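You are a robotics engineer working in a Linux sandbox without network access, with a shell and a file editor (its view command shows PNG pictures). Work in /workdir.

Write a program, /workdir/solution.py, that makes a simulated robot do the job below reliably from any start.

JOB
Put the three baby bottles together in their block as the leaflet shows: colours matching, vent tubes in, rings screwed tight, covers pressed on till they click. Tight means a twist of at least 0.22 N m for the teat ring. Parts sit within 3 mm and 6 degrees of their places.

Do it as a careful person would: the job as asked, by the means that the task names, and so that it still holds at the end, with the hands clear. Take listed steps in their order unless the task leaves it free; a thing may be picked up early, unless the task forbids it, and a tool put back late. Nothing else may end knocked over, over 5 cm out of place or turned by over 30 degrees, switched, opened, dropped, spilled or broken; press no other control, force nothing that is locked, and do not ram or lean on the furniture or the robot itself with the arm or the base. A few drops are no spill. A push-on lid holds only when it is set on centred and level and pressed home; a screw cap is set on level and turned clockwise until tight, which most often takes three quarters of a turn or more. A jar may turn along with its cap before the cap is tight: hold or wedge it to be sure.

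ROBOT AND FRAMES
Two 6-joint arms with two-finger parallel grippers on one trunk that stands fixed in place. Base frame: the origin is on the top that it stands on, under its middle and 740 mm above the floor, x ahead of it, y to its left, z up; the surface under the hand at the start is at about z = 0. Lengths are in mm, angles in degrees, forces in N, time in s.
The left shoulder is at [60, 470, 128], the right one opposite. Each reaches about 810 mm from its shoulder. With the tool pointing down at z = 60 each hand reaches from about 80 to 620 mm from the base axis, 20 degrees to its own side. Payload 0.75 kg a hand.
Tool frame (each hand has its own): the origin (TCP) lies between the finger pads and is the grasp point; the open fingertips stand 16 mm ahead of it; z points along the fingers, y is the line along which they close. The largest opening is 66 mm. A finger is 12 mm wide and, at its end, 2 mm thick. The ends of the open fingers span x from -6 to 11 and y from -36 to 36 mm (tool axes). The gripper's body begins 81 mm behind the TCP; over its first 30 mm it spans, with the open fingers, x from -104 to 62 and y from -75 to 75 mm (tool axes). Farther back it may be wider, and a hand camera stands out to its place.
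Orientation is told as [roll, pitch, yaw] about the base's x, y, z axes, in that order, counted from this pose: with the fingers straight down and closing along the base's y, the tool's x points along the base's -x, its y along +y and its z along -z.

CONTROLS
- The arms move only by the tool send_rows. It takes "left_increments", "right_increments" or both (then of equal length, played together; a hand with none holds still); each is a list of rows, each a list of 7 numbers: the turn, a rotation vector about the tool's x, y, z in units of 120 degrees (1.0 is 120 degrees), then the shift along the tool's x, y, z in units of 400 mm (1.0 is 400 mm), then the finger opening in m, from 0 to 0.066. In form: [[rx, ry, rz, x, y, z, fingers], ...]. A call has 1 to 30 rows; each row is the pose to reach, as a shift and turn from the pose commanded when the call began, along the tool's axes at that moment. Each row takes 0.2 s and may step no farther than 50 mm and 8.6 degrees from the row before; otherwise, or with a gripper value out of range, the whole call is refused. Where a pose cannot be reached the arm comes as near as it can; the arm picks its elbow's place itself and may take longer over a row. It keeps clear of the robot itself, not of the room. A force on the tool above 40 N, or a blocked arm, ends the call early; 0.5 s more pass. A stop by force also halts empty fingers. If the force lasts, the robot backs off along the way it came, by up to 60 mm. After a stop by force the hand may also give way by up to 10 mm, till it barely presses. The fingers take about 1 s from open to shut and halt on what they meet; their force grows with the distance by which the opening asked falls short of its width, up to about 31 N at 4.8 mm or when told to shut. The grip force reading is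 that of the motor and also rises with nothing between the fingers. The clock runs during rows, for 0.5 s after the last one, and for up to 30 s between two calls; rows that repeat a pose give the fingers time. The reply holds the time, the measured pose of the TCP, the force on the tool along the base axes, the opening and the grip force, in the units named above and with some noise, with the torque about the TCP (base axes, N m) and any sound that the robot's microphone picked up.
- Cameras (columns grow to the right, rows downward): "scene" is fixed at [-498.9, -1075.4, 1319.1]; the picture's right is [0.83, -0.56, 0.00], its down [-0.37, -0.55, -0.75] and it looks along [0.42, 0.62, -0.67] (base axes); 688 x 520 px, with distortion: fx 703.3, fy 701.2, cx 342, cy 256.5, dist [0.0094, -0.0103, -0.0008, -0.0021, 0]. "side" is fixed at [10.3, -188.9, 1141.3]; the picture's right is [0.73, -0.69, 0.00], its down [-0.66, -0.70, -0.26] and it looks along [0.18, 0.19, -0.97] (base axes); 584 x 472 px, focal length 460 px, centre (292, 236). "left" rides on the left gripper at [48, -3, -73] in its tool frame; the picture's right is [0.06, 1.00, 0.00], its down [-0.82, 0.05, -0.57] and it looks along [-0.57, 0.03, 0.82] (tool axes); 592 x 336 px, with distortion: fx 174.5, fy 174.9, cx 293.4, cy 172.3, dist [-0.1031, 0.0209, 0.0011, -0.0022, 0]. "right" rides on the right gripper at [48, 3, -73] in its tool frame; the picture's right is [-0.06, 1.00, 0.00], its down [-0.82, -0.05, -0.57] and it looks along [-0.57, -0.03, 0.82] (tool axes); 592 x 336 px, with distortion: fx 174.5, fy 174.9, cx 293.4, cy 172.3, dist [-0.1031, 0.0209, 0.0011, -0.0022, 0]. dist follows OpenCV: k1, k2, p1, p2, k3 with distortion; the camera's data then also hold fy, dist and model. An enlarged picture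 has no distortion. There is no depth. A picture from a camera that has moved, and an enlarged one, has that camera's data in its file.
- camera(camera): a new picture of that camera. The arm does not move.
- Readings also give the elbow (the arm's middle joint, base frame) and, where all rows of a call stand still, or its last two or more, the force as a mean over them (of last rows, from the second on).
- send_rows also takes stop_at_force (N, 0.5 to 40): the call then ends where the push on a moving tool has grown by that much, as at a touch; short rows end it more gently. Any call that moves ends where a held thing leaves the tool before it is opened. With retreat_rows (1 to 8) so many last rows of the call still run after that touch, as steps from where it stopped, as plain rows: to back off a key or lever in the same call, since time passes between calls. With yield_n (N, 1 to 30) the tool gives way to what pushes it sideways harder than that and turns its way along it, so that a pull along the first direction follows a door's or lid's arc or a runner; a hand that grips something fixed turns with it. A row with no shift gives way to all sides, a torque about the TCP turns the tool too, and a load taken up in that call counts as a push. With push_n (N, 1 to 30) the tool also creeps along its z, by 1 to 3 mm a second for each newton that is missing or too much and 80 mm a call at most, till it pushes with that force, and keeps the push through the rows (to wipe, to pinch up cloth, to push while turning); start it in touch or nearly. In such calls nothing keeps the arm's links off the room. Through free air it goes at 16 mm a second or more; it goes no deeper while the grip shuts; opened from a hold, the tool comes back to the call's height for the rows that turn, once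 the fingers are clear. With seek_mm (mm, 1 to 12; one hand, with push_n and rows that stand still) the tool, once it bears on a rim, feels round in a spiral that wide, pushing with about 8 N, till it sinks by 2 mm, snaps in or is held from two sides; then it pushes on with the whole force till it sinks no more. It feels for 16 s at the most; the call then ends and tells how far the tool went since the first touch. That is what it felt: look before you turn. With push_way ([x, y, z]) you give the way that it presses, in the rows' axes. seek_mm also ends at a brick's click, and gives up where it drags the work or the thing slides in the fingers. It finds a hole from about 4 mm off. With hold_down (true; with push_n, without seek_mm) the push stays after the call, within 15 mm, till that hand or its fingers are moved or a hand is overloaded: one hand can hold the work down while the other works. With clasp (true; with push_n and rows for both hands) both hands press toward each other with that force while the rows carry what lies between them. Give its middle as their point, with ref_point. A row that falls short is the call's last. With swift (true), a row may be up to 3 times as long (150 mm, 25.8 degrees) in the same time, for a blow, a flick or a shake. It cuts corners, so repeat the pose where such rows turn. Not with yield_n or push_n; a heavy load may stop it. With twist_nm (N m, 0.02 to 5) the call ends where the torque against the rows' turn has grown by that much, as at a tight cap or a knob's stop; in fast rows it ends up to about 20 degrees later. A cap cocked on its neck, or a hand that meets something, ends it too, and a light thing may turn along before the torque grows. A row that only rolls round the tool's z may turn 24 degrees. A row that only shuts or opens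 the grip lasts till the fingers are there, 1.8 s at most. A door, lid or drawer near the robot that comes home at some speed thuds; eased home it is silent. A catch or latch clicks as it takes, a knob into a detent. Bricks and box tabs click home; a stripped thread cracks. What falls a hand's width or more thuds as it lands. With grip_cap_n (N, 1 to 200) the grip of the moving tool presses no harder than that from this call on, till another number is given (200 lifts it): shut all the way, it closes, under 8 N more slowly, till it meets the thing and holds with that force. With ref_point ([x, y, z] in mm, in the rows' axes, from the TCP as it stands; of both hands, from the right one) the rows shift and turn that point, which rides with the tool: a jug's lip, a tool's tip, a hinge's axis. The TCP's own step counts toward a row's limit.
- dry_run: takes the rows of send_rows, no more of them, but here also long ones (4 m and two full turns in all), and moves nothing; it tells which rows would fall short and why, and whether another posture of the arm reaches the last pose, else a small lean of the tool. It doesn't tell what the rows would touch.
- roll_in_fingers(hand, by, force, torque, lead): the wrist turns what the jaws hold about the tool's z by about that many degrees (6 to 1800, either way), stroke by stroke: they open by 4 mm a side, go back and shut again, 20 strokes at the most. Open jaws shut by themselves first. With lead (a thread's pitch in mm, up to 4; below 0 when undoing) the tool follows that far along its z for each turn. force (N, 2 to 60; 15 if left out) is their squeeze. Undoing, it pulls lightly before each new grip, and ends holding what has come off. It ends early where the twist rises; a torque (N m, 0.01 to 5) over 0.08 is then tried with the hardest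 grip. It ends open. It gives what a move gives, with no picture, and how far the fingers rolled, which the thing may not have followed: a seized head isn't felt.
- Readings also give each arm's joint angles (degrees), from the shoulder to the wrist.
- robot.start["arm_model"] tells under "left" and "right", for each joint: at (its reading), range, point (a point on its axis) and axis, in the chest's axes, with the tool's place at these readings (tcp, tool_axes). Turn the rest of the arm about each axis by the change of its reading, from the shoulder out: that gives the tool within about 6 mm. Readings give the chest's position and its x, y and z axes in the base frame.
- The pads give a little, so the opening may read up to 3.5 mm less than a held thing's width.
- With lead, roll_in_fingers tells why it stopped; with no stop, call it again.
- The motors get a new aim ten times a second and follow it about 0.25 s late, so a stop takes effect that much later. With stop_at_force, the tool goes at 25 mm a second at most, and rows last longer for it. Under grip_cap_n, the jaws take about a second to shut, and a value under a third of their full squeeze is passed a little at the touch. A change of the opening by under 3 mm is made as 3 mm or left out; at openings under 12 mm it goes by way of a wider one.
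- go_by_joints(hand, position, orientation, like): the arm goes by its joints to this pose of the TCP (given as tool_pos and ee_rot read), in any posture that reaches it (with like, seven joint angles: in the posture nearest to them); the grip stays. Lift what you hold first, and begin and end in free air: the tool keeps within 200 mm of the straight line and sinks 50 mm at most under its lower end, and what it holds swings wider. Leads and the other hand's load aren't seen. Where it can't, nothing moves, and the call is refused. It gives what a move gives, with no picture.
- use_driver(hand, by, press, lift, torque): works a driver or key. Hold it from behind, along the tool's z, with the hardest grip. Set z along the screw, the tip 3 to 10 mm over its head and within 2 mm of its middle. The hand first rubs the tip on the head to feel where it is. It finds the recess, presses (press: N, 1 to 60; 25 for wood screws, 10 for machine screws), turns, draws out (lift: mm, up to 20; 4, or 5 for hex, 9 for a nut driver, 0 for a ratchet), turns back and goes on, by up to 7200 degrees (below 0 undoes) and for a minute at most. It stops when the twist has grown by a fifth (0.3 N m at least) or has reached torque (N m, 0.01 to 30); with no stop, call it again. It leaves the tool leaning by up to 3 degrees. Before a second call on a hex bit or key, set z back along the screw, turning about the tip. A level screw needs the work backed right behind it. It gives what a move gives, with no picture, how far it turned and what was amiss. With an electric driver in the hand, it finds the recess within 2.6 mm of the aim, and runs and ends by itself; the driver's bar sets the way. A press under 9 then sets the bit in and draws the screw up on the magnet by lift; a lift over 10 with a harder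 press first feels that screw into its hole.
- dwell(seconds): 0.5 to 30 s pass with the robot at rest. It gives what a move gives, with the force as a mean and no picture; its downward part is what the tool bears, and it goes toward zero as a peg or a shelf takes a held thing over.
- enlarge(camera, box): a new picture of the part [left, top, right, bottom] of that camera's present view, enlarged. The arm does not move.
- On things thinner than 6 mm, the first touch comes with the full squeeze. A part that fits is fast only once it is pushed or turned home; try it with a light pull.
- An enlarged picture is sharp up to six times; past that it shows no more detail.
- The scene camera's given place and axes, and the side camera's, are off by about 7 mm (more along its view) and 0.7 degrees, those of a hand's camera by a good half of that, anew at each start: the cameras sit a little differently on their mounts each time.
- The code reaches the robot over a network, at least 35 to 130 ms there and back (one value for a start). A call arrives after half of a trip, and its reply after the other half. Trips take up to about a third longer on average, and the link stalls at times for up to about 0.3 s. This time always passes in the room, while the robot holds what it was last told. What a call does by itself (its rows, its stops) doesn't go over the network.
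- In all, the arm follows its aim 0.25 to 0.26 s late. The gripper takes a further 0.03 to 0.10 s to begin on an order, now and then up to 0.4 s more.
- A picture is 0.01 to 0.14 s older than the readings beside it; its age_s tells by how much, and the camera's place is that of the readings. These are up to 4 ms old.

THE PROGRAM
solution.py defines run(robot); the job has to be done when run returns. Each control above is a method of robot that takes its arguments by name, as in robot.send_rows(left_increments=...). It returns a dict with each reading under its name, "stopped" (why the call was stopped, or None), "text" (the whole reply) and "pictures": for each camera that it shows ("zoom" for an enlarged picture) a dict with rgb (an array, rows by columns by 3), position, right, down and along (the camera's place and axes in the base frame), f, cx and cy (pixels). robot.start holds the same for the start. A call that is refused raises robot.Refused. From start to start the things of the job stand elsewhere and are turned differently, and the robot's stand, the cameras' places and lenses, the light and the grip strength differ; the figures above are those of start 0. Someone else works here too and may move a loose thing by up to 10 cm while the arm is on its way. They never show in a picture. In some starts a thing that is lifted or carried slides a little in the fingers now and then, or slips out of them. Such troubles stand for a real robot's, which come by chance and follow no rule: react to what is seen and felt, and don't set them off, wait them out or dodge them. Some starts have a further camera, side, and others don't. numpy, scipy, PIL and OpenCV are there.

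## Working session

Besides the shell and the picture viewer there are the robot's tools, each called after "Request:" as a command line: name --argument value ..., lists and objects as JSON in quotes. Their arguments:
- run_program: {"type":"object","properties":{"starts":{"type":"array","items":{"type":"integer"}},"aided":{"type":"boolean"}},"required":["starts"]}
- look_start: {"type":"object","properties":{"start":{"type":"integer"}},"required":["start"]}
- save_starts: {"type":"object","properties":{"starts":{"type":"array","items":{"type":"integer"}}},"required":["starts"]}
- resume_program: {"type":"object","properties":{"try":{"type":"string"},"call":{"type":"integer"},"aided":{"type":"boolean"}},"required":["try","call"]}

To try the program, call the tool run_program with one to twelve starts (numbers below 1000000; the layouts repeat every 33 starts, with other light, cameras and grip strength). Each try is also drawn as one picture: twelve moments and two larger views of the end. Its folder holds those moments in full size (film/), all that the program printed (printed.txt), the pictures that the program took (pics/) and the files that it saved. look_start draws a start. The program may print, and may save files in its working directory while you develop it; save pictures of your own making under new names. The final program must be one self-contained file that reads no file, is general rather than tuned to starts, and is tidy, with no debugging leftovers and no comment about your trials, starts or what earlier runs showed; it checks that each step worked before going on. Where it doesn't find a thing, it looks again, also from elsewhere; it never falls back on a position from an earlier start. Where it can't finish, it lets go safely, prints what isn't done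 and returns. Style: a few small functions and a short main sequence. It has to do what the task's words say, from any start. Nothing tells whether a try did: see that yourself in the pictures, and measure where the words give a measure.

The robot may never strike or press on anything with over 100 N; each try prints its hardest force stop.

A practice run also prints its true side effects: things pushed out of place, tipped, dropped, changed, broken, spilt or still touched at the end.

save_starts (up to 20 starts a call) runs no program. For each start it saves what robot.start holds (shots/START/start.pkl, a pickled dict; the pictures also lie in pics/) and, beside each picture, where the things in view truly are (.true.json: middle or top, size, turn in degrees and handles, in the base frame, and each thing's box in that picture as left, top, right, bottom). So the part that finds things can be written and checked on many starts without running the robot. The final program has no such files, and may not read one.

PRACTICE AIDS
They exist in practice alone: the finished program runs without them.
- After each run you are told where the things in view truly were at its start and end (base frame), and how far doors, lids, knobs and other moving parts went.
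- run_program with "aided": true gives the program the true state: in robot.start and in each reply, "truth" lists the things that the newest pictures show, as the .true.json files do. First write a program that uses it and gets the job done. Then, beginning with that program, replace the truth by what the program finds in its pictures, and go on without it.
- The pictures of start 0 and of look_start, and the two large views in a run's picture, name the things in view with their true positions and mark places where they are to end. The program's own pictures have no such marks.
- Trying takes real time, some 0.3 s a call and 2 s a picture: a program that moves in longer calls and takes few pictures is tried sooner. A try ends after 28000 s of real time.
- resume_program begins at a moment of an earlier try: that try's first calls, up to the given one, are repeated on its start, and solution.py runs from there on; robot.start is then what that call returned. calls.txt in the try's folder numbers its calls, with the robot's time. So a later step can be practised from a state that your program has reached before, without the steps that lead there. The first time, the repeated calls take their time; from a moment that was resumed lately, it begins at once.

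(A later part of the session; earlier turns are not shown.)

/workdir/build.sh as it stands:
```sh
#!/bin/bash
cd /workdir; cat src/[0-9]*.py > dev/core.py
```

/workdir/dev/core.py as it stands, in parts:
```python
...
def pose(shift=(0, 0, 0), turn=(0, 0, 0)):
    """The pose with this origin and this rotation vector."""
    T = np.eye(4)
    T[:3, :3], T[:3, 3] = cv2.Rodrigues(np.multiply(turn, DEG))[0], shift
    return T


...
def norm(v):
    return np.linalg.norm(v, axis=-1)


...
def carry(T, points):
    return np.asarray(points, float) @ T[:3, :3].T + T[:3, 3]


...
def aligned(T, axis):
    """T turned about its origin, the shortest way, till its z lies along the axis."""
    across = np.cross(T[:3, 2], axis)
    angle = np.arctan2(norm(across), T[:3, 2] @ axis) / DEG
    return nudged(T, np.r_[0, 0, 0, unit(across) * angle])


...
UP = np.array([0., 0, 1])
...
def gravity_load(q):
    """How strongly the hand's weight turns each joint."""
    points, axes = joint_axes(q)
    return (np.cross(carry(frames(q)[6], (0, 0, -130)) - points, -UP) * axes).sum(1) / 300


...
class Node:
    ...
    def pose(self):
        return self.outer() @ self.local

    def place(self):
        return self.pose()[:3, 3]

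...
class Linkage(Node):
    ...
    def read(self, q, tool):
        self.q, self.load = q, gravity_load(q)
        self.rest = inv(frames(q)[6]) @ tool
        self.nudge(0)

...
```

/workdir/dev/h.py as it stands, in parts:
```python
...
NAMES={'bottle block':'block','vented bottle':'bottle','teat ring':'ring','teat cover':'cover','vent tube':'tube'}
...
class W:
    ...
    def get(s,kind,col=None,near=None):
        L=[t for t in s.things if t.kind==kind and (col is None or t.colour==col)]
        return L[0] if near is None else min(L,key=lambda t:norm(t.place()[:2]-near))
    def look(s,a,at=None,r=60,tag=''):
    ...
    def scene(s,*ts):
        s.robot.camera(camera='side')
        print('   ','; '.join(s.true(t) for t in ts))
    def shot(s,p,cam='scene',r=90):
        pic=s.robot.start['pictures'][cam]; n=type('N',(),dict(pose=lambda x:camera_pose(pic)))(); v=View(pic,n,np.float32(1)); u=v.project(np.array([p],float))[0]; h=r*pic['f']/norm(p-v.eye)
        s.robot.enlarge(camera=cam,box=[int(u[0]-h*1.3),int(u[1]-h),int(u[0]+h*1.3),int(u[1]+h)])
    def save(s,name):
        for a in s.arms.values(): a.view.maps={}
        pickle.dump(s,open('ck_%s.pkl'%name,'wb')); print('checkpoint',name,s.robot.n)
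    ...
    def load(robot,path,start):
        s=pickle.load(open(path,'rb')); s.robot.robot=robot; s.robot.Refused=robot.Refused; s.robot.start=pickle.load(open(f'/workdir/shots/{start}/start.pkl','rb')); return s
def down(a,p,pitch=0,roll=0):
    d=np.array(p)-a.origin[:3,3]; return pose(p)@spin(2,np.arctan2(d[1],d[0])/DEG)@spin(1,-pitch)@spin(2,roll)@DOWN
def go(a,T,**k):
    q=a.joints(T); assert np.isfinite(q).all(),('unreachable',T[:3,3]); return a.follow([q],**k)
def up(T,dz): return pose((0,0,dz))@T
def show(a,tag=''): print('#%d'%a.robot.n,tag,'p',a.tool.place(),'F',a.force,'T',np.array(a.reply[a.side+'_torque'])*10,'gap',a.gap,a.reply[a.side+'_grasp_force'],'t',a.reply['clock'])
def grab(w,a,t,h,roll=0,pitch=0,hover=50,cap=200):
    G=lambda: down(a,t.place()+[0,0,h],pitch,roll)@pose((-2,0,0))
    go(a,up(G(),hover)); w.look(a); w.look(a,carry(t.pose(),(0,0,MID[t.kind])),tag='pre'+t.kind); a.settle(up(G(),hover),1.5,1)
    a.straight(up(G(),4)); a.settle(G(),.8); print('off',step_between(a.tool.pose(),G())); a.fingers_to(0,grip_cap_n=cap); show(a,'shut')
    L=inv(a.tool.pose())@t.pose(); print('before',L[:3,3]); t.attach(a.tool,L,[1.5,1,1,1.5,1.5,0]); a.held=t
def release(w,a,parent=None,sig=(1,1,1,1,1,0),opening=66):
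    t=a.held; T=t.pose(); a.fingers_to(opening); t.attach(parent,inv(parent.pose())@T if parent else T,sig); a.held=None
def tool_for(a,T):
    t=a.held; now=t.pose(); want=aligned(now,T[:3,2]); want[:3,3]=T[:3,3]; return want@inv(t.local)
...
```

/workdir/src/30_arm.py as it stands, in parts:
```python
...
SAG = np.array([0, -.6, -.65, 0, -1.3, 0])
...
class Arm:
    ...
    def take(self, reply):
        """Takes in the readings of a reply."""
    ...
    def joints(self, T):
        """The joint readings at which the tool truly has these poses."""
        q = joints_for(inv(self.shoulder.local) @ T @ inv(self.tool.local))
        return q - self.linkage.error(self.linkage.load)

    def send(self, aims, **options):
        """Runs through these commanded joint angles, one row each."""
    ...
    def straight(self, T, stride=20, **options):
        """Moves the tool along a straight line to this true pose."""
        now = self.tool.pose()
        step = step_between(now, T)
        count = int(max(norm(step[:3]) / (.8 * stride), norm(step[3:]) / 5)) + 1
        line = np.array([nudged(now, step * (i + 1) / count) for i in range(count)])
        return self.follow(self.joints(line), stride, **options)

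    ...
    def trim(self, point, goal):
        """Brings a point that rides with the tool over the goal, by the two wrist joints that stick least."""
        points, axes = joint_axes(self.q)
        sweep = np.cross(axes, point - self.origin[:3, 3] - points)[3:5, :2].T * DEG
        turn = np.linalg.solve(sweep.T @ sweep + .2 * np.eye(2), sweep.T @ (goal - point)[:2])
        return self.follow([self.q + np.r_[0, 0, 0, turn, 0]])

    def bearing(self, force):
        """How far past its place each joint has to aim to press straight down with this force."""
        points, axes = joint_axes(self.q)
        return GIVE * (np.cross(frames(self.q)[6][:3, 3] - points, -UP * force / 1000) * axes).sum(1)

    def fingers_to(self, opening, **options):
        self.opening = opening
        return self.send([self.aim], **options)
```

Request:
resume_program --try "012_start2" --call 154 --aided true

```text
start 2: the program ran to its end; ended at 180 s after 61 calls; force stops 0; side effects: feed orange ring is still touched; picture: runs/013_start2/film.png
truly, at the start (base frame, mm): bottle block middle [181.0, -27.0, 15.0], turned -76.0 degrees; vented bottle middle [129.0, 274.0, 56.0], turned -119.0 degrees; vent tube middle [146.0, 389.0, 53.0], turned -101.0 degrees; vented bottle middle [332.0, -97.0, 56.0], turned 174.0 degrees; vent tube middle [376.0, 80.0, 43.0], turned 152.0 degrees; vented bottle middle [245.0, 348.0, 56.0], turned -83.0 degrees; vent tube middle [323.0, 427.0, 43.0], turned 68.0 degrees; teat ring middle [318.0, -219.0, 27.0], turned -161.0 degrees; teat cover middle [152.0, -353.0, 25.0], turned 148.0 degrees; teat ring middle [295.0, -301.0, 27.0], turned 178.0 degrees; teat cover middle [436.0, -454.0, 25.0], turned 99.0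 degrees; teat ring middle [108.0, -250.0, 27.0], turned -106.0 degrees; teat cover middle [228.0, -437.0, 25.0], turned -130.0 degrees; bottle leaflet middle [539.0, -146.0, 133.0], turned -83.0 degrees; tube stand middle [355.0, 280.0, 42.0], turned -90.0 degrees
truly, at the end (base frame, mm): bottle block middle [181.0, -27.0, 15.0], turned -76.0 degrees; vented bottle middle [129.0, 274.0, 56.0], turned -119.0 degrees; vent tube middle [146.0, 389.0, 53.0], turned -101.0 degrees; vented bottle middle [180.0, -27.0, 64.0], turned -37.0 degrees; vent tube middle [180.0, -27.0, 92.0], turned -107.0 degrees; vented bottle middle [245.0, 348.0, 56.0], turned -83.0 degrees; vent tube middle [323.0, 427.0, 43.0], turned 68.0 degrees; teat ring middle [318.0, -219.0, 27.0], turned -161.0 degrees; teat cover middle [152.0, -353.0, 25.0], turned 148.0 degrees; teat ring middle [181.0, -27.0, 135.0], turned 158.0 degrees; teat cover middle [436.0, -454.0, 25.0], turned 99.0 degrees; teat ring middle [108.0, -250.0, 27.0], turned -106.0 degrees; teat cover middle [228.0, -437.0, 25.0], turned -130.0 degrees; tube stand middle [355.0, 280.0, 42.0], turned -90.0 degrees; bottle leaflet middle [539.0, -146.0, 133.0], turned -83.0 degrees; spare teats box middle [675.0, 470.0, 75.0], turned -83.0 degrees
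1.9 19.8] Tz 0.28 roll 6.0 gap 48.8 t 159.1
      ring [180 -27 135] y-44 t0 bottle [180 -27  64] y120 t0
#183 turn p [181.1 -27.3 122.6] F [ 0.8 -0.5 19.6] Tz 0.24 roll 21.0 gap 48.8 t 160.4
      ring [180 -27 135] y-59 t0 bottle [180 -27  64] y105 t0
#185 turn p [180.8 -27.3 122.6] F [ 1.1 -4.9 17.8] Tz 0.30 roll 36.2 gap 48.8 t 161.8
      ring [179 -27 135] y-74 t0 bottle [180 -27  64] y90 t0
#187 turn p [181.7 -27.3 121.4] F [ 1.7  0.9 19.1] Tz 0.30 roll 50.9 gap 48.6 t 163.1
      ring [180 -27 135] y-87 t0 bottle [180 -27  64] y78 t0
#189 turn p [181.8 -27.8 120.2] F [ 1.   0.9 18.2] Tz 0.20 roll 66.1 gap 48.4 t 164.4
      ring [180 -27 135] y-100 t0 bottle [180 -27  64] y65 t0
#191 turn p [181.6 -28.3 118. ] F [ 2.1  4.  17. ] Tz 0.26 roll 81.5 gap 47.4 t 166.1
      ring [180 -27 135] y-109 t0 bottle [180 -28  64] y56 t0
#193 turn p [181.5 -28.1 117.8] F [ 1.2 -3.4 13.4] Tz 0.31 roll 96.1 gap 47.4 t 167.4
      ring [180 -27 135] y-123 t0 bottle [180 -27  64] y41 t0
#195 turn p [181.6 -28.3 117.7] F [ 1.7 -3.2 13.2] Tz 0.24 roll 111.1 gap 47.4 t 168.7
      ring [180 -27 135] y-138 t0 bottle [180 -27  64] y27 t0
#197 turn p [181.2 -28.1 117.4] F [ 1.6  3.2 16. ] Tz 0.24 roll 126.2 gap 47.4 t 170.1
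      ring [180 -27 135] y-153 t0 bottle [180 -27  64] y12 t0
#199 turn p [180.8 -28.2 117.4] F [ 2.6  1.2 15. ] Tz 0.27 roll 141.0 gap 47.2 t 171.4
      ring [180 -27 135] y-168 t0 bottle [180 -27  64] y-3 t0
#201 turn p [180.9 -28.2 117.3] F [ 0.9  1.2 15.3] Tz 0.25 roll 156.0 gap 47.2 t 172.7
      ring [180 -27 135] y178 t0 bottle [180 -27  64] y-18 t0
#203 turn p [180.8 -28.4 117.2] F [ 2.1  0.5 13.5] Tz 0.22 roll 170.9 gap 47.2 t 174.0
      ring [180 -27 135] y163 t0 bottle [180 -27  64] y-32 t0
#205 still p [180.7 -28.4 117.2] F [ 1.2  0.7 14.4] Tz 0.09 roll 171.2 gap 47.2 t 175.3
      ring [180 -27 135] y162 t0 bottle [180 -27  64] y-33 t0
#207 more p [180.8 -28.3 117.1] F [ 0.6 -2.2 12.6] Tz 0.17 roll 173.2 gap 47.2 t 176.5
      ring [180 -27 135] y161 t0 bottle [180 -27  64] y-34 t0
#209 more p [180.7 -28.4 117.1] F [ 0.8 -2.8 12.2] Tz 0.21 roll 174.9 gap 47.2 t 177.6
      ring [180 -27 135] y159 t0 bottle [180 -27  64] y-36 t0
#211 more p [180.9 -28.4 117.1] F [ 1.2  0.5 14.4] Tz 0.07 roll 175.1 gap 47.2 t 178.7
      ring [180 -27 135] y159 t0 bottle [180 -27  64] y-36 t0
#213 more p [181.3 -28.4 117. ] F [-0.8 -1.6 12.6] Tz 0.13 roll 175.2 gap 47.2 t 179.8
      ring [181 -27 135] y158 t0 bottle [180 -27  64] y-37 t0
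checkpoint g 215
```

```bash
cd /workdir; head -30 runs/013_start2/printed.txt | cut -c1-120 | paste - - | cut -c1-200
```

```text
#156 open p [181.  -27.7 125.5] F [-0.7 -1.  -0.8] Tz 0.05 roll 166.3 gap 59.6 t 138.1	#159 re 
[ -0.   -0.3 101.8]	off [ 0.  -0.3  3.4  0.4 -0.1  4.7]
#162 shut p [179.5 -26.9 124.7] F [3.  7.1 0.3] Tz 0.08 roll -136.1 gap 48.8 t 146.1	#163 press p [180.2 -27.3 124.4] F [ 0.2 -1.2 19.9] Tz 0.15 roll -128.9 gap 48.8 t 147.4
      ring [179 -26 136] y90 t1 bottle [180 -27  64] y-176 t1 block [181 -27  15] y-76 t0	#165 turn p [180.2 -27.1 124. ] F [-0.4  1.6 21.6] Tz 0.08 roll -113.6 gap 48.8 t 148.8
      ring [180 -26 136] y75 t1 bottle [180 -26  64] y-177 t0	#167 turn p [179.9 -26.9 123.8] F [ 0.6  0.4 20.4] Tz 0.13 roll -98.6 gap 48.8 t 150.0
      ring [180 -26 136] y60 t0 bottle [180 -26  64] y-177 t0	#169 turn p [179.8 -26.8 123.7] F [-0.9 -5.  17.7] Tz 0.10 roll -83.5 gap 48.8 t 151.3
      ring [180 -26 136] y45 t0 bottle [180 -26  64] y-177 t0	#171 turn p [179.9 -26.7 123.5] F [ 0.8 -4.1 16.4] Tz 0.12 roll -68.6 gap 48.8 t 152.6
      ring [180 -26 135] y30 t0 bottle [180 -26  64] y-177 t0	#173 turn p [180.  -26.8 123.1] F [ 1.2 -0.6 19.2] Tz 0.27 roll -53.8 gap 48.8 t 153.9
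      ring [180 -26 135] y15 t0 bottle [180 -26  64] y178 t0	#175 turn p [180.2 -26.8 123.1] F [ 1.4 -0.6 18.7] Tz 0.26 roll -39.0 gap 48.8 t 155.2
      ring [180 -26 135] y0 t0 bottle [180 -27  64] y164 t0	#177 turn p [180.4 -26.9 123. ] F [-0.2 -2.7 17.9] Tz 0.35 roll -24.1 gap 48.8 t 156.5
      ring [180 -27 135] y-14 t0 bottle [180 -27  64] y149 t0	#179 turn p [180.7 -27.1 122.8] F [ 1.3 -3.7 17.7] Tz 0.32 roll -9.0 gap 48.8 t 157.8
      ring [180 -27 135] y-29 t0 bottle [180 -27  64] y134 t0	#181 turn p [180.7 -27.  122.7] F [ 1.9  1.9 19.8] Tz 0.28 roll 6.0 gap 48.8 t 159.1
      ring [180 -27 135] y-44 t0 bottle [180 -27  64] y120 t0	#183 turn p [181.1 -27.3 122.6] F [ 0.8 -0.5 19.6] Tz 0.24 roll 21.0 gap 48.8 t 160.4
      ring [180 -27 135] y-59 t0 bottle [180 -27  64] y105 t0	#185 turn p [180.8 -27.3 122.6] F [ 1.1 -4.9 17.8] Tz 0.30 roll 36.2 gap 48.8 t 161.8
      ring [179 -27 135] y-74 t0 bottle [180 -27  64] y90 t0	#187 turn p [181.7 -27.3 121.4] F [ 1.7  0.9 19.1] Tz 0.30 roll 50.9 gap 48.6 t 163.1
```

```bash
cd /workdir; python3 - <<'E'
p='src/30_arm.py'; s=open(p).read()
s=s.replace("to press straight down with this force","for the tool to push with this force").replace("-UP * force / 1000","np.divide(force, 1000)")
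open(p,'w').write(s)
E
./build.sh; cat > solution.py <<'E'
import sys; sys.path.insert(0,'/workdir/dev')
from h import *
def run(robot):
    w=W.load(robot,'/workdir/runs/013_start2/ck_g.pkl',2); L,R=w.arms['left'],w.arms['right']; R.take(robot.start); w.robot.n=172
    blk=w.get('block'); bot=w.get('bottle','orange'); ring=w.get('ring','orange'); tube=w.get('tube',near=(181,-27))
    E6=np.eye(6)[5]; R.aim=R.q+SAG*gravity_load(R.q)+R.bearing((0,0,-19))
    def yw():
        w.robot.camera(camera='side'); o=[]
        for t in(ring,bot,blk):
            u=min([u for u in w.robot.truth if NAMES.get(u['name'])==t.kind],key=lambda u:norm(u['centre'][:2]-t.place()[:2])); o.append('%d,%d,%d y%d t%d'%(*u['centre'],u['yaw'],u['tilt']))
        return ' | '.join(o)
    def sh(tag): print(tag,R.tool.place(),R.force,'Tz %.2f lag %.1f g%.1f'%(R.reply['right_torque'][2],R.aim[5]-R.q[5],R.gap),yw())
    def press(F):
        base=R.q+SAG*gravity_load(R.q); R.send(np.linspace(R.aim,base+R.bearing(F),4)[1:]); sh('P')
    def turn(d,n,**k):
        R.send([R.aim+E6*d*(i+1)/n for i in range(n)],**k); sh('t')
    def regrip(h):
        R.send(np.linspace(R.aim,R.q+SAG*gravity_load(R.q),4)[1:]); R.fingers_to(60)
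        R.straight(up(R.tool.pose(),12)); T=aligned(R.tool.pose(),-UP); T[:3,3]=(180,-27,108.5+h); R.straight(T); R.trim(R.tool.place(),T[:3,3]); R.fingers_to(0); sh('shut')
    turn(12,3); regrip(19); press((0,0,-30))
    for i in range(4): turn(6,2)
    regrip(19); press((0,0,-37))
    for i in range(3): turn(6,2)
    regrip(19); press((0,0,-22)); press((-1.2,5,-22))
    for i in range(3): turn(6,2)
    press((-2,8,-22))
    for i in range(3): turn(6,2)
E
echo
```

```text
(no output)
```

Request:
resume_program --try "013_start2" --call 172 --aided true

```text
start 2: the program ran to its end; ended at 195 s after 59 calls; force stops 0; side effects: feed orange is still touched; feed orange ring is still touched; picture: runs/014_start2/film.png
truly, at the start (base frame, mm): bottle block middle [181.0, -27.0, 15.0], turned -76.0 degrees; vented bottle middle [129.0, 274.0, 56.0], turned -119.0 degrees; vent tube middle [146.0, 389.0, 53.0], turned -101.0 degrees; vented bottle middle [332.0, -97.0, 56.0], turned 174.0 degrees; vent tube middle [376.0, 80.0, 43.0], turned 152.0 degrees; vented bottle middle [245.0, 348.0, 56.0], turned -83.0 degrees; vent tube middle [323.0, 427.0, 43.0], turned 68.0 degrees; teat ring middle [318.0, -219.0, 27.0], turned -161.0 degrees; teat cover middle [152.0, -353.0, 25.0], turned 148.0 degrees; teat ring middle [295.0, -301.0, 27.0], turned 178.0 degrees; teat cover middle [436.0, -454.0, 25.0], turned 99.0 degrees; teat ring middle [108.0, -250.0, 27.0], turned -106.0 degrees; teat cover middle [228.0, -437.0, 25.0], turned -130.0 degrees; bottle leaflet middle [539.0, -146.0, 133.0], turned -83.0 degrees; tube stand middle [355.0, 280.0, 42.0], turned -90.0 degrees
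truly, at the end (base frame, mm): bottle block middle [179.0, -28.0, 15.0], turned -76.0 degrees; vented bottle middle [129.0, 274.0, 56.0], turned -119.0 degrees; vent tube middle [146.0, 389.0, 53.0], turned -101.0 degrees; vented bottle middle [178.0, -24.0, 65.0], turned 121.0 degrees; vent tube middle [179.0, -23.0, 94.0], turned 52.0 degrees; vented bottle middle [245.0, 348.0, 56.0], turned -83.0 degrees; vent tube middle [323.0, 427.0, 43.0], turned 68.0 degrees; teat ring middle [318.0, -219.0, 27.0], turned -161.0 degrees; teat cover middle [152.0, -353.0, 25.0], turned 148.0 degrees; teat ring middle [179.0, -19.0, 137.0], turned -47.0 degrees; teat cover middle [436.0, -454.0, 25.0], turned 99.0 degrees; teat ring middle [108.0, -250.0, 27.0], turned -106.0 degrees; teat cover middle [228.0, -437.0, 25.0], turned -130.0 degrees; tube stand middle [355.0, 280.0, 42.0], turned -90.0 degrees; bottle leaflet middle [539.0, -146.0, 133.0], turned -83.0 degrees; spare teats box middle [675.0, 470.0, 75.0], turned -83.0 degrees
4 y-179 t0 | 181,-27,15 y-76 t0
P [179.5 -27.7 120.1] [-1.8 -4.7 22.3] Tz 0.01 lag -0.2 g49.2 180,-27,135 y18 t0 | 180,-27,64 y-179 t0 | 181,-27,15 y-76 t0
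t [179.9 -27.7 119.6] [ 0.5  2.8 24.8] Tz 0.26 lag 0.5 g48.8 180,-27,135 y13 t0 | 180,-27,64 y176 t0 | 181,-27,15 y-76 t0
t [180.2 -27.7 117.3] [ 1.9  5.4 22.7] Tz 0.14 lag 0.3 g48.4 180,-28,135 y9 t0 | 180,-28,64 y173 t0 | 181,-27,15 y-76 t0
t [180.8 -27.9 114.2] [ 1.4  1.7 18.4] Tz 0.18 lag -0.1 g46.8 180,-28,135 y6 t0 | 180,-28,64 y169 t0 | 181,-27,15 y-76 t0
t [180.9 -27.9 114.2] [ 1.4  0.9 18. ] Tz 0.31 lag 0.3 g46.8 180,-28,135 y0 t0 | 180,-28,64 y164 t0 | 181,-27,15 y-76 t0
shut [179.4 -28.  126. ] [2.3 3.1 0.8] Tz 0.03 lag -0.3 g48.0 179,-28,136 y0 t1 | 180,-28,64 y163 t1 | 181,-27,15 y-76 t0
P [180.4 -28.  116. ] [ 2.2  4.4 25.2] Tz 0.01 lag -0.6 g47.8 180,-27,135 y5 t0 | 180,-27,64 y165 t0 | 181,-27,15 y-76 t0
t [180.8 -28.  115.3] [ 2.   4.9 26.6] Tz 0.32 lag 0.6 g46.8 180,-27,135 y0 t0 | 180,-27,64 y160 t0 | 181,-27,15 y-76 t0
t [181.2 -27.8 115.1] [ 2.3  4.7 26. ] Tz 0.29 lag 0.5 g46.4 180,-27,135 y-6 t0 | 180,-27,64 y154 t0 | 181,-27,15 y-76 t0
t [181.1 -27.6 115.1] [ 3.   7.3 26.7] Tz 0.31 lag 0.4 g46.4 180,-27,135 y-12 t0 | 180,-27,64 y148 t0 | 181,-27,15 y-76 t0
shut [179.3 -26.9 124.3] [ 1.7  1.3 -0.5] Tz 0.08 lag -0.5 g46.0 179,-26,145 y-13 t1 | 178,-26,73 y147 t1 | 179,-27,15 y-76 t0
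P [179.9 -27.9 115.5] [ 0.6  0.7 12.6] Tz 0.09 lag -0.1 g46.0 179,-27,136 y-13 t1 | 179,-28,64 y147 t1 | 179,-28,15 y-76 t0
P [179.4 -27.7 115.5] [ 2.2 -8.8 23.1] Tz -0.02 lag -0.5 g46.0 179,-26,136 y-13 t1 | 178,-27,64 y147 t1 | 179,-28,15 y-76 t0
t [178.6 -26.6 115.5] [ 2.6 -6.4 22.9] Tz 0.36 lag 0.6 g46.0 178,-25,136 y-18 t1 | 178,-26,64 y143 t1 | 179,-28,15 y-76 t0
t [178.5 -26.  115.4] [ 2.1 -6.7 22. ] Tz 0.35 lag 0.7 g46.0 178,-24,136 y-24 t1 | 177,-26,64 y139 t1 | 179,-28,15 y-76 t0
t [178.4 -25.8 115.4] [ 2.5 -7.8 23.3] Tz 0.43 lag 0.6 g46.0 178,-24,136 y-30 t2 | 177,-26,64 y137 t2 | 179,-28,15 y-76 t0
P [178.1 -24.2 115.5] [  4.2 -12.1  25.7] Tz -0.02 lag -0.3 g45.8 178,-21,136 y-30 t3 | 178,-25,65 y137 t3 | 179,-28,15 y-76 t0
t [177.9 -22.9 115.7] [  4.7 -13.   21.8] Tz 0.48 lag 1.0 g45.8 177,-20,137 y-35 t4 | 177,-25,65 y133 t4 | 179,-28,15 y-76 t0
t [178.8 -22.5 115.8] [  5.2 -13.7  20.9] Tz 0.44 lag 0.7 g45.8 178,-19,137 y-41 t4 | 178,-24,65 y127 t4 | 179,-28,15 y-76 t0
t [179.1 -22.5 115.8] [ 5.2 -7.8 23. ] Tz 0.35 lag 0.5 g45.8 179,-19,137 y-47 t4 | 178,-24,65 y121 t4 | 179,-28,15 y-76 t0
```

```bash
cd /workdir; head -8 $(ls -d runs/* | tail -1)/printed.txt
```

```text
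t [180.  -26.8 123.2] [ 1.5  1.  19.2] Tz 0.27 lag 0.1 g48.8 180,-26,135 y18 t0 | 180,-26,64 y-179 t0 | 181,-27,15 y-76 t0
shut [179.9 -27.1 125.1] [ 1.4  5.2 -0.2] Tz 0.00 lag -0.2 g48.8 180,-27,136 y18 t0 | 180,-27,64 y-179 t0 | 181,-27,15 y-76 t0
P [179.5 -27.7 120.1] [-1.8 -4.7 22.3] Tz 0.01 lag -0.2 g49.2 180,-27,135 y18 t0 | 180,-27,64 y-179 t0 | 181,-27,15 y-76 t0
t [179.9 -27.7 119.6] [ 0.5  2.8 24.8] Tz 0.26 lag 0.5 g48.8 180,-27,135 y13 t0 | 180,-27,64 y176 t0 | 181,-27,15 y-76 t0
t [180.2 -27.7 117.3] [ 1.9  5.4 22.7] Tz 0.14 lag 0.3 g48.4 180,-28,135 y9 t0 | 180,-28,64 y173 t0 | 181,-27,15 y-76 t0
t [180.8 -27.9 114.2] [ 1.4  1.7 18.4] Tz 0.18 lag -0.1 g46.8 180,-28,135 y6 t0 | 180,-28,64 y169 t0 | 181,-27,15 y-76 t0
t [180.9 -27.9 114.2] [ 1.4  0.9 18. ] Tz 0.31 lag 0.3 g46.8 180,-28,135 y0 t0 | 180,-28,64 y164 t0 | 181,-27,15 y-76 t0
shut [179.4 -28.  126. ] [2.3 3.1 0.8] Tz 0.03 lag -0.3 g48.0 179,-28,136 y0 t1 | 180,-28,64 y163 t1 | 181,-27,15 y-76 t0
```

```bash
cd /workdir; python3 - <<'E'
s=open('solution.py').read()
i=s.index("    def regrip(h)")
s=s[:i]+'''    def regrip(h,roll):
        R.send(np.linspace(R.aim,R.q+SAG*gravity_load(R.q),4)[1:]); R.fingers_to(62); R.send([R.aim]*2); print('gap',R.gap)
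        R.straight(up(R.tool.pose(),12)); R.send(np.linspace(R.aim,R.aim+E6*(roll-R.aim[5]),12)[1:]); w.look(R); T=aligned(R.tool.pose(),-UP); T[:3,3]=carry(ring.pose(),(0,0,h)); R.straight(T); R.trim(R.tool.place(),T[:3,3]); R.fingers_to(0); sh('shut')
    def wedge(T0,d,ang,Lf,P):
        piv=pose(carry(blk.pose(),(0,0,19))); T=piv@pose(turn=np.cross(UP,d)*ang)@inv(piv)@T0; q=R.joints(T); q[5]=R.q[5]
        R.send(np.linspace(R.aim,q+SAG*gravity_load(q)+R.bearing(d*Lf-UP*P),6)[1:]); sh('W%d,%d'%(ang,Lf))
    turn(12,3); regrip(20,45); T0=R.tool.pose(); d=-blk.pose()[:3,0]; press((0,0,-12))
    for ang,Lf in((4,3),(5,5),(6,7)):
        wedge(T0,d,ang,Lf,12)
        for i in range(2): turn(8,4,twist_nm=.3)
        if R.reply['stopped']: break
    raw(R,[(0,0)]); sh('zero')
    for i in range(2): raw(R,[(2,0),(4,0),(6,0)]); sh('more')
    for i in range(6): raw(R,[(-2,0)]); sh('back')
    go(L,down(L,(250,230,190),60)); w.robot.camera(camera='left'); pickle.dump((w.robot.last,R.reply,L.camera.pose(),R.tool.pose()),open('side.pkl','wb'))
'''
open('solution.py','w').write(s)
E
```

```text
(no output)
```

Request:
resume_program --try "013_start2" --call 172 --aided true

```text
start 2: the program ran to its end; ended at 194 s after 52 calls; force stops 0; side effects: feed orange ring is still touched; picture: runs/015_start2/film.png
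truly, at the start (base frame, mm): bottle block middle [181.0, -27.0, 15.0], turned -76.0 degrees; vented bottle middle [129.0, 274.0, 56.0], turned -119.0 degrees; vent tube middle [146.0, 389.0, 53.0], turned -101.0 degrees; vented bottle middle [332.0, -97.0, 56.0], turned 174.0 degrees; vent tube middle [376.0, 80.0, 43.0], turned 152.0 degrees; vented bottle middle [245.0, 348.0, 56.0], turned -83.0 degrees; vent tube middle [323.0, 427.0, 43.0], turned 68.0 degrees; teat ring middle [318.0, -219.0, 27.0], turned -161.0 degrees; teat cover middle [152.0, -353.0, 25.0], turned 148.0 degrees; teat ring middle [295.0, -301.0, 27.0], turned 178.0 degrees; teat cover middle [436.0, -454.0, 25.0], turned 99.0 degrees; teat ring middle [108.0, -250.0, 27.0], turned -106.0 degrees; teat cover middle [228.0, -437.0, 25.0], turned -130.0 degrees; bottle leaflet middle [539.0, -146.0, 133.0], turned -83.0 degrees; tube stand middle [355.0, 280.0, 42.0], turned -90.0 degrees
truly, at the end (base frame, mm): bottle block middle [181.0, -27.0, 15.0], turned -76.0 degrees; vented bottle middle [129.0, 274.0, 56.0], turned -119.0 degrees; vent tube middle [146.0, 389.0, 53.0], turned -101.0 degrees; vented bottle middle [173.0, -18.0, 68.0], turned 140.0 degrees; vent tube middle [168.0, -14.0, 96.0], turned 69.0 degrees; vented bottle middle [245.0, 348.0, 56.0], turned -83.0 degrees; vent tube middle [323.0, 427.0, 43.0], turned 68.0 degrees; teat ring middle [318.0, -219.0, 27.0], turned -161.0 degrees; teat cover middle [152.0, -353.0, 25.0], turned 148.0 degrees; teat ring middle [160.0, -5.0, 137.0], turned -27.0 degrees; teat cover middle [436.0, -454.0, 25.0], turned 99.0 degrees; teat ring middle [108.0, -250.0, 27.0], turned -106.0 degrees; teat cover middle [228.0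, -437.0, 25.0], turned -130.0 degrees; tube stand middle [355.0, 280.0, 42.0], turned -90.0 degrees; bottle leaflet middle [539.0, -146.0, 133.0], turned -83.0 degrees
3] Tz 0.05 lag -0.2 g47.2 179,-27,136 y18 t1 | 180,-27,64 y-179 t1 | 181,-27,15 y-76 t0
P [180.1 -27.7 126.3] [ 0.9  0.4 12. ] Tz 0.16 lag -0.3 g47.2 179,-27,136 y18 t1 | 180,-27,64 y-179 t1 | 181,-27,15 y-76 t0
W4,3 [178.1 -20.1 127.5] [-0.4 -9.2 13.7] Tz -0.02 lag -0.4 g47.2 177,-19,137 y19 t4 | 179,-23,65 y-178 t4 | 181,-27,15 y-76 t0
t [177.9 -19.9 127.6] [ 0.5 -9.5 12.9] Tz 0.28 lag 0.6 g47.2 177,-18,137 y12 t4 | 179,-24,66 y176 t4 | 181,-27,15 y-76 t0
t [178.  -19.4 127.4] [ 3.2 -1.9 18. ] Tz 0.30 lag 0.4 g47.2 177,-18,137 y4 t4 | 179,-23,66 y168 t4 | 181,-27,15 y-76 t0
W5,5 [178.2 -18.4 127.7] [  0.7 -14.3  15. ] Tz 0.10 lag -0.2 g47.2 177,-17,137 y4 t5 | 179,-23,66 y168 t5 | 181,-27,15 y-76 t0
t [177.7 -17.8 127.8] [  2.7 -11.3  14.7] Tz 0.30 lag 0.6 g47.2 177,-16,137 y-3 t6 | 179,-23,66 y162 t6 | 181,-27,15 y-76 t0
t [177.9 -17.7 127.8] [ 2.6 -5.7 15.7] Tz 0.30 lag 0.8 g47.4 177,-15,137 y-11 t6 | 179,-23,66 y154 t6 | 181,-27,15 y-76 t0
W6,7 [177.6 -14.4 127.5] [  1.3 -15.6  14.2] Tz -0.11 lag -0.4 g47.6 177,-12,137 y-11 t7 | 179,-21,66 y155 t7 | 181,-27,15 y-76 t0
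t [173.8 -12.3 126.7] [  1.9 -12.6  13.8] Tz 0.26 lag 0.4 g47.6 172,-9,137 y-17 t10 | 178,-20,67 y149 t10 | 181,-27,15 y-76 t0
t [169.4 -10.8 126.6] [ 1.9 -5.4 14.3] Tz 0.21 lag 0.6 g47.6 167,-7,137 y-24 t12 | 176,-19,68 y141 t12 | 181,-27,15 y-76 t0
zero [168.9 -10.6 126.4] [ 1.9 -6.8 14.6] Tz 0.08 lag 0.2 g47.6 166,-7,137 y-25 t12 | 175,-19,68 y141 t12 | 181,-27,15 y-76 t0
more [166.9  -9.6 126.1] [ 1.5 -8.5 11.7] Tz 0.46 lag -5.1 g47.6 164,-6,137 y-29 t14 | 174,-19,68 y137 t14 | 181,-27,15 y-76 t0
more [165.2  -8.6 125.5] [ 1.5 -7.8 11.5] Tz 0.71 lag -10.9 g47.6 162,-4,137 y-34 t15 | 174,-18,68 y135 t15 | 181,-27,15 y-76 t0
back [164.6  -8.4 125.3] [ 0.1 -1.4 14.8] Tz -0.41 lag -11.2 g47.6 161,-4,137 y-34 t15 | 173,-18,68 y135 t15 | 181,-27,15 y-76 t0
back [164.   -8.2 125.1] [-0.5 -5.1 13.1] Tz -0.55 lag -9.9 g47.6 160,-4,137 y-33 t15 | 173,-18,68 y135 t15 | 181,-27,15 y-76 t0
back [163.5  -8.2 124.9] [-0.9 -5.9 13.5] Tz -0.60 lag -7.9 g47.6 160,-4,137 y-32 t15 | 173,-18,68 y136 t15 | 181,-27,15 y-76 t0
back [163.1  -8.2 124.9] [-1.6 -5.6 12.9] Tz -0.62 lag -5.8 g47.6 160,-5,137 y-31 t15 | 173,-18,68 y137 t15 | 181,-27,15 y-76 t0
back [162.9  -8.3 124.8] [-1.4 -6.1 12.9] Tz -0.69 lag -4.0 g47.6 160,-5,137 y-29 t15 | 173,-18,68 y138 t15 | 181,-27,15 y-76 t0
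back [162.8  -8.5 124.7] [-0.4 -3.1 13.8] Tz -0.67 lag -1.9 g47.6 160,-5,137 y-28 t15 | 173,-18,68 y139 t15 | 181,-27,15 y-76 t0
```

```bash
cd /workdir; head -8 $(ls -d runs/* | tail -1)/printed.txt
```

```text
t [180.  -26.8 123.2] [ 1.2 -0.2 18.7] Tz 0.34 lag 0.5 g48.8 180,-26,135 y18 t0 | 180,-26,64 y-178 t0 | 181,-27,15 y-76 t0
gap 61.8
shut [179.8 -27.3 126.5] [-0.9  1.   0.3] Tz 0.05 lag -0.2 g47.2 179,-27,136 y18 t1 | 180,-27,64 y-179 t1 | 181,-27,15 y-76 t0
P [180.1 -27.7 126.3] [ 0.9  0.4 12. ] Tz 0.16 lag -0.3 g47.2 179,-27,136 y18 t1 | 180,-27,64 y-179 t1 | 181,-27,15 y-76 t0
W4,3 [178.1 -20.1 127.5] [-0.4 -9.2 13.7] Tz -0.02 lag -0.4 g47.2 177,-19,137 y19 t4 | 179,-23,65 y-178 t4 | 181,-27,15 y-76 t0
t [177.9 -19.9 127.6] [ 0.5 -9.5 12.9] Tz 0.28 lag 0.6 g47.2 177,-18,137 y12 t4 | 179,-24,66 y176 t4 | 181,-27,15 y-76 t0
t [178.  -19.4 127.4] [ 3.2 -1.9 18. ] Tz 0.30 lag 0.4 g47.2 177,-18,137 y4 t4 | 179,-23,66 y168 t4 | 181,-27,15 y-76 t0
W5,5 [178.2 -18.4 127.7] [  0.7 -14.3  15. ] Tz 0.10 lag -0.2 g47.2 177,-17,137 y4 t5 | 179,-23,66 y168 t5 | 181,-27,15 y-76 t0
```

```bash
cd /workdir; python3 - <<'E'
s=open('solution.py').read()
i=s.index("    turn(12,3); regrip")
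s=s[:i]+'''    turn(12,3); regrip(16+14.5,0); press((0,0,-20)); press((0,0,-30))
    for i in range(2): turn(8,4,twist_nm=.3)
    press((0,0,-36))
    for i in range(3):
        turn(8,4,twist_nm=.3)
        if R.reply['stopped']: break
    raw(R,[(0,0)]); sh('zero')
    for i in range(2): raw(R,[(2,0),(4,0),(6,0)]); sh('more')
    for i in range(4): raw(R,[(-2,0)]); sh('back')
'''
open('solution.py','w').write(s)
E
ls runs/015_start2/pics | tail -2; cp runs/015_start2/pics/$(ls runs/015_start2/pics | grep left.png | tail -1) v/a.png
```

```text
257_left.json
257_left.png
```

Request:
resume_program --try "013_start2" --call 172 --aided true

```text
start 2: the program ran to its end; ended at 181 s after 38 calls; force stops 0; side effects: feed orange ring is still touched; picture: runs/016_start2/film.png
truly, at the start (base frame, mm): bottle block middle [181.0, -27.0, 15.0], turned -76.0 degrees; vented bottle middle [129.0, 274.0, 56.0], turned -119.0 degrees; vent tube middle [146.0, 389.0, 53.0], turned -101.0 degrees; vented bottle middle [332.0, -97.0, 56.0], turned 174.0 degrees; vent tube middle [376.0, 80.0, 43.0], turned 152.0 degrees; vented bottle middle [245.0, 348.0, 56.0], turned -83.0 degrees; vent tube middle [323.0, 427.0, 43.0], turned 68.0 degrees; teat ring middle [318.0, -219.0, 27.0], turned -161.0 degrees; teat cover middle [152.0, -353.0, 25.0], turned 148.0 degrees; teat ring middle [295.0, -301.0, 27.0], turned 178.0 degrees; teat cover middle [436.0, -454.0, 25.0], turned 99.0 degrees; teat ring middle [108.0, -250.0, 27.0], turned -106.0 degrees; teat cover middle [228.0, -437.0, 25.0], turned -130.0 degrees; bottle leaflet middle [539.0, -146.0, 133.0], turned -83.0 degrees; tube stand middle [355.0, 280.0, 42.0], turned -90.0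 degrees
truly, at the end (base frame, mm): bottle block middle [181.0, -27.0, 15.0], turned -76.0 degrees; vented bottle middle [129.0, 274.0, 56.0], turned -119.0 degrees; vent tube middle [146.0, 389.0, 53.0], turned -101.0 degrees; vented bottle middle [181.0, -26.0, 64.0], turned 162.0 degrees; vent tube middle [181.0, -27.0, 93.0], turned 93.0 degrees; vented bottle middle [245.0, 348.0, 56.0], turned -83.0 degrees; vent tube middle [323.0, 427.0, 43.0], turned 68.0 degrees; teat ring middle [318.0, -219.0, 27.0], turned -161.0 degrees; teat cover middle [152.0, -353.0, 25.0], turned 148.0 degrees; teat ring middle [180.0, -26.0, 136.0], turned -4.0 degrees; teat cover middle [436.0, -454.0, 25.0], turned 99.0 degrees; teat ring middle [108.0, -250.0, 27.0], turned -106.0 degrees; teat cover middle [228.0, -437.0, 25.0], turned -130.0 degrees; tube stand middle [355.0, 280.0, 42.0], turned -90.0 degrees; bottle leaflet middle [539.0, -146.0, 133.0], turned -83.0 degrees; spare teats box middle [675.0, 470.0, 75.0], turned -83.0 degrees
t [179.9 -27.  123.1] [ 0.6 -2.6 17.9] Tz 0.29 lag 0.3 g48.8 180,-26,135 y18 t0 | 180,-26,64 y-179 t0 | 181,-27,15 y-76 t0
gap 61.8
shut [180.7 -27.7 137.5] [ 1.4  2.2 -0.4] Tz 0.03 lag -0.4 g42.0 180,-28,136 y18 t0 | 180,-27,64 y-179 t0 | 181,-27,15 y-76 t0
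P [180.4 -27.1 136.9] [ 2.2  3.8 22.1] Tz 0.09 lag -0.2 g42.0 180,-27,135 y18 t0 | 180,-27,64 y-179 t0 | 181,-27,15 y-76 t0
P [180.4 -27.1 136.5] [-0.2 -3.6 27.1] Tz 0.20 lag -0.2 g42.0 179,-27,135 y18 t0 | 180,-27,64 y-179 t0 | 181,-27,15 y-76 t0
t [180.5 -27.3 136.4] [ 2.   2.1 30.4] Tz 0.38 lag 0.4 g42.0 180,-27,135 y10 t0 | 180,-27,64 y176 t0 | 181,-27,15 y-76 t0
t [180.8 -27.6 136.3] [ 1.2 -2.3 28.6] Tz 0.35 lag 0.6 g42.0 180,-27,135 y2 t0 | 180,-27,64 y168 t0 | 181,-27,15 y-76 t0
P [181.2 -27.7 136.4] [ 1.6  1.8 37.4] Tz -0.02 lag -0.3 g42.0 180,-27,135 y2 t0 | 180,-27,64 y168 t0 | 181,-27,15 y-76 t0
  #195 send_rows: stopped in row 3 (right hand): the torque grew by the amount asked; the commanded pose is now the measured one
t [181.  -27.9 136.3] [-1.2 -2.9 -0.4] Tz -0.10 lag 0.0 g42.0 180,-28,136 y1 t0 | 180,-28,64 y167 t0 | 181,-27,15 y-76 t0
zero [181.  -28.1 136.4] [-1.1 -4.2  0.2] Tz -0.12 lag 0.1 g42.0 180,-28,136 y1 t0 | 180,-28,64 y167 t0 | 181,-27,15 y-76 t0
more [181.3 -28.2 136.4] [-2.2 -7.7 -0.3] Tz 0.07 lag -5.4 g42.0 180,-28,136 y-5 t0 | 181,-28,64 y161 t0 | 181,-27,15 y-76 t0
more [181.6 -27.6 136.5] [ 0.3 -0.8 -0.1] Tz 0.10 lag -10.9 g42.0 180,-27,136 y-10 t0 | 181,-27,64 y156 t0 | 181,-27,15 y-76 t0
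back [181.6 -27.7 136.4] [ 0.  -2.  -0.6] Tz -0.11 lag -9.9 g42.0 180,-27,136 y-9 t0 | 181,-27,64 y157 t0 | 181,-27,15 y-76 t0
back [181.5 -27.9 136.4] [-2.8 -6.2  0.1] Tz -0.10 lag -8.1 g42.0 180,-28,136 y-7 t0 | 181,-27,64 y158 t0 | 181,-27,15 y-76 t0
back [180.9 -27.5 136.4] [-0.9 -1.7 -1.1] Tz -0.08 lag -5.7 g42.0 180,-27,136 y-5 t0 | 180,-27,64 y161 t0 | 181,-27,15 y-76 t0
back [181.3 -26.8 136.5] [0.2 2.2 2.3] Tz -0.10 lag -4.2 g42.0 180,-26,136 y-4 t0 | 181,-26,64 y162 t0 | 181,-27,15 y-76 t0
```

View /workdir/v/a.png

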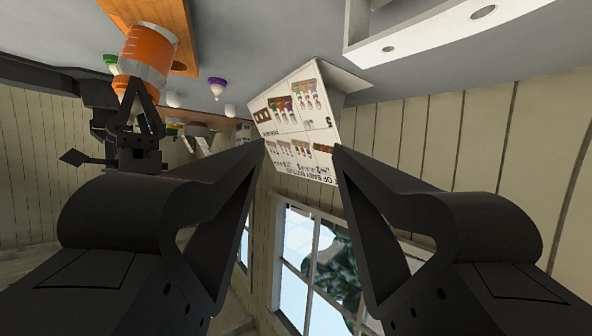

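```bash
cd /workdir; tail -1 runs/016_start2/calls.txt; cat > solution.py <<'E'
import sys; sys.path.insert(0,'/workdir/dev')
from h import *
def run(robot):
    w=W.load(robot,'/workdir/runs/013_start2/ck_g.pkl',2); L,R=w.arms['left'],w.arms['right']; R.take(robot.start); w.robot.n=210
    blk=w.get('block'); bot=w.get('bottle','orange'); ring=w.get('ring','orange'); cov=w.get('cover',near=(152,-353))
    R.aim=R.q+SAG*gravity_load(R.q); R.fingers_to(66); R.straight(up(R.tool.pose(),80)); w.look(R)
    go(R,down(R,(200,-340,200))); grab(w,R,cov,30,hover=50)
    R.straight(up(R.tool.pose(),170)); w.look(R,tag='cover'); w.scene(cov)
    top=lambda z: ring.pose()@pose((0,0,z))
    go(R,down(R,top(53+12+30)[:3,3])); w.look(R,tag='above'); R.straight(tool_for(R,top(30))); w.look(R,tag='above2'); R.trim(cov.place(),top(30)[:3,3]); print(cov.place()-top(0)[:3,3]); w.scene(cov,ring); w.save('h')
    for z in(22,17,13):
        R.straight(tool_for(R,top(z)),10); show(R,'z%d'%z); w.scene(cov)
    for F in(8,14,20):
        R.send(np.linspace(R.aim,R.q+SAG*gravity_load(R.q)+R.bearing((0,0,-F)),4)[1:]); show(R,'F%d'%F); w.scene(cov)
    R.send([R.q+SAG*gravity_load(R.q)]); release(w,R,ring); R.straight(up(R.tool.pose(),50)); w.look(R,tag='placed'); print(cov.local[:3,3]); R.fingers_to(0)
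    T=aligned(R.tool.pose(),-UP); T[:3,3]=carry(cov.pose(),(0,0,49+16+4))-3*T[:3,0]; R.straight(T); R.trim(R.tool.place(),T[:3,3]); R.straight(up(R.tool.pose(),-5)); show(R,'touch')
    for F in(15,25,33):
        R.send(np.linspace(R.aim,R.q+SAG*gravity_load(R.q)+R.bearing((0,0,-F)),4)[1:]); show(R,'F%d'%F); w.scene(cov)
    R.straight(up(R.tool.pose(),40)); R.fingers_to(66); w.look(R,tag='end'); print(cov.local[:3,3])
    T=down(R,(280,-120,170),0,0); go(R,T); go(L,down(L,(260,250,130),75,180-10)) if 0 else None
    out=[]
    for ro in(0,90):
        go(R,down(R,(250,-150,200),0,ro-20))
        for cam in('scene','side'):
            w.shot(R.tool.place()+[0,0,70],cam,130); out.append((w.robot.last['pictures']['zoom'],R.tool.pose(),R.q))
    pickle.dump(out,open('grip.pkl','wb'))
E
```

```text
210 181.4 s camera
```

Request:
resume_program --try "016_start2" --call 210 --aided true

```text
start 2: the program ran to its end; ended at 231 s after 57 calls; force stops 0; side effects: none; picture: runs/017_start2/film.png
truly, at the start (base frame, mm): bottle block middle [181.0, -27.0, 15.0], turned -76.0 degrees; vented bottle middle [129.0, 274.0, 56.0], turned -119.0 degrees; vent tube middle [146.0, 389.0, 53.0], turned -101.0 degrees; vented bottle middle [332.0, -97.0, 56.0], turned 174.0 degrees; vent tube middle [376.0, 80.0, 43.0], turned 152.0 degrees; vented bottle middle [245.0, 348.0, 56.0], turned -83.0 degrees; vent tube middle [323.0, 427.0, 43.0], turned 68.0 degrees; teat ring middle [318.0, -219.0, 27.0], turned -161.0 degrees; teat cover middle [152.0, -353.0, 25.0], turned 148.0 degrees; teat ring middle [295.0, -301.0, 27.0], turned 178.0 degrees; teat cover middle [436.0, -454.0, 25.0], turned 99.0 degrees; teat ring middle [108.0,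 -250.0, 27.0], turned -106.0 degrees; teat cover middle [228.0, -437.0, 25.0], turned -130.0 degrees; bottle leaflet middle [539.0, -146.0, 133.0], turned -83.0 degrees; tube stand middle [355.0, 280.0, 42.0], turned -90.0 degrees
truly, at the end (base frame, mm): bottle block middle [181.0, -27.0, 15.0], turned -76.0 degrees; vented bottle middle [129.0, 274.0, 56.0], turned -119.0 degrees; vent tube middle [146.0, 389.0, 53.0], turned -101.0 degrees; vented bottle middle [181.0, -26.0, 64.0], turned 163.0 degrees; vent tube middle [181.0, -26.0, 92.0], turned 94.0 degrees; vented bottle middle [245.0, 348.0, 56.0], turned -83.0 degrees; vent tube middle [323.0, 427.0, 43.0], turned 68.0 degrees; teat ring middle [318.0, -219.0, 27.0], turned -161.0 degrees; teat cover middle [181.0, -26.0, 145.0], turned 174.0 degrees; teat ring middle [181.0, -26.0, 135.0], turned -3.0 degrees; teat cover middle [436.0, -454.0, 25.0], turned 99.0 degrees; teat ring middle [108.0, -250.0, 27.0], turned -106.0 degrees; teat cover middle [228.0, -437.0, 25.0], turned -130.0 degrees; tube stand middle [355.0, 280.0, 42.0], turned -90.0 degrees; bottle leaflet middle [539.0, -146.0, 133.0], turned -83.0 degrees; spare teats box middle [675.0, 470.0, 75.0], turned -83.0 degrees
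#217 precover 
off [-0.2  0.6  0.7  0.  -0.3 -0.4]
#222 shut p [ 152.9 -352.3   29.5] F [-0.3  1.9  3.9] T [-1.4 -0.3  0.3] gap 44.2 30.8 t 194.2
before [ 0.5  0.4 29.3]
#224 cover held 0.20 n25 [ 0.5  0.4 29.3] ax [0.4 0.2]
    cover est [ 152.1 -351.2  196.1] true [ 152. -352.  197.] yaw 148 tilt 0
#227 above held 0.33 n25 [ 0.5  0.4 29.3] ax [0.4 0.2]
#229 above2 held 0.51 n26 [ 0.9  0.1 29.8] ax [-0.1  0.1]
[ 1.1 -2.1 26.2]
    cover est [181.6 -28.  160.9] true [181. -27. 162.] yaw 172 tilt 1; ring est [180.7 -26.4 136.7] true [181. -26. 135.] yaw -3 tilt 0
checkpoint h 231
#232 z22 p [181.7 -26.7 159.4] F [0.9 7.7 1.3] T [-1.4 -0.6 -1.3] gap 48.4 32.9 t 203.8
    cover est [181.3 -27.5 154.1] true [181. -27. 155.] yaw 172 tilt 0
#234 z17 p [181.2 -25.8 154.2] F [ 2.2 10.8  1.1] T [-1.4 -0.5 -0.8] gap 48.4 33.1 t 204.7
    cover est [180.9 -26.6 149. ] true [180. -26. 150.] yaw 172 tilt 1
#236 z13 p [181.3 -26.1 150.8] F [1.9 9.8 0.8] T [-1.4 -0.2 -0.5] gap 48.4 33.2 t 205.6
    cover est [181.  -26.9 145.6] true [180. -26. 147.] yaw 172 tilt 1
#238 F8 p [181.2 -27.1 150. ] F [-0.1 -2.6  4. ] T [ 1.3  0.2 -1.2] gap 48.4 33.1 t 206.9
    cover est [180.9 -28.  144.7] true [180. -27. 146.] yaw 172 tilt 0
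#240 F14 p [181.2 -27.  149.8] F [-1.3 -0.7 12.4] T [ 2.1  0.3 -1.3] gap 48.4 33.0 t 208.2
    cover est [180.9 -27.9 144.5] true [180. -27. 145.] yaw 173 tilt 0
  #242 send_rows: heard: snap
#242 F20 p [181.6 -26.4 148.9] F [ 0.   3.6 18.4] T [-1.1  0.2 -0.9] gap 48.4 33.2 t 209.5
    cover est [181.3 -27.3 143.6] true [181. -26. 144.] yaw 173 tilt 0
#247 placed 
[-0.2 -0.   9.1]
#251 touch p [181.9 -22.7 184.8] F [2.7 9.5 5.5] T [-1.2 -0.3  0.9] gap 0.0 24.9 t 217.1
#252 F15 p [181.7 -23.2 184.8] F [-0.9 -2.9 11.8] T [ 1.1  0.5 -0.9] gap 0.0 25.1 t 218.3
    cover est [181.  -26.  143.9] true [181. -26. 144.] yaw 173 tilt 0
#254 F25 p [181.7 -23.  184.8] F [ 1.7  5.6 25.7] T [-1.8  1.2 -1.4] gap 0.0 25.0 t 219.7
    cover est [181.  -26.  143.9] true [181. -26. 144.] yaw 173 tilt 0
#256 F33 p [181.7 -22.9 184.8] F [ 1.5  5.5 34.8] T [-2.1  1.5 -1.2] gap 0.0 24.9 t 220.9
    cover est [181.  -26.  143.9] true [181. -26. 144.] yaw 174 tilt 0
#260 end 
[-0.2 -0.2  8.9]
```

```bash
cd /workdir; head -14 $(ls -d runs/* | tail -1)/printed.txt
```

```text
#217 precover 
off [-0.2  0.6  0.7  0.  -0.3 -0.4]
#222 shut p [ 152.9 -352.3   29.5] F [-0.3  1.9  3.9] T [-1.4 -0.3  0.3] gap 44.2 30.8 t 194.2
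before [ 0.5  0.4 29.3]
#224 cover held 0.20 n25 [ 0.5  0.4 29.3] ax [0.4 0.2]
    cover est [ 152.1 -351.2  196.1] true [ 152. -352.  197.] yaw 148 tilt 0
#227 above held 0.33 n25 [ 0.5  0.4 29.3] ax [0.4 0.2]
#229 above2 held 0.51 n26 [ 0.9  0.1 29.8] ax [-0.1  0.1]
[ 1.1 -2.1 26.2]
    cover est [181.6 -28.  160.9] true [181. -27. 162.] yaw 172 tilt 1; ring est [180.7 -26.4 136.7] true [181. -26. 135.] yaw -3 tilt 0
checkpoint h 231
#232 z22 p [181.7 -26.7 159.4] F [0.9 7.7 1.3] T [-1.4 -0.6 -1.3] gap 48.4 32.9 t 203.8
    cover est [181.3 -27.5 154.1] true [181. -27. 155.] yaw 172 tilt 0
#234 z17 p [181.2 -25.8 154.2] F [ 2.2 10.8  1.1] T [-1.4 -0.5 -0.8] gap 48.4 33.1 t 204.7
```

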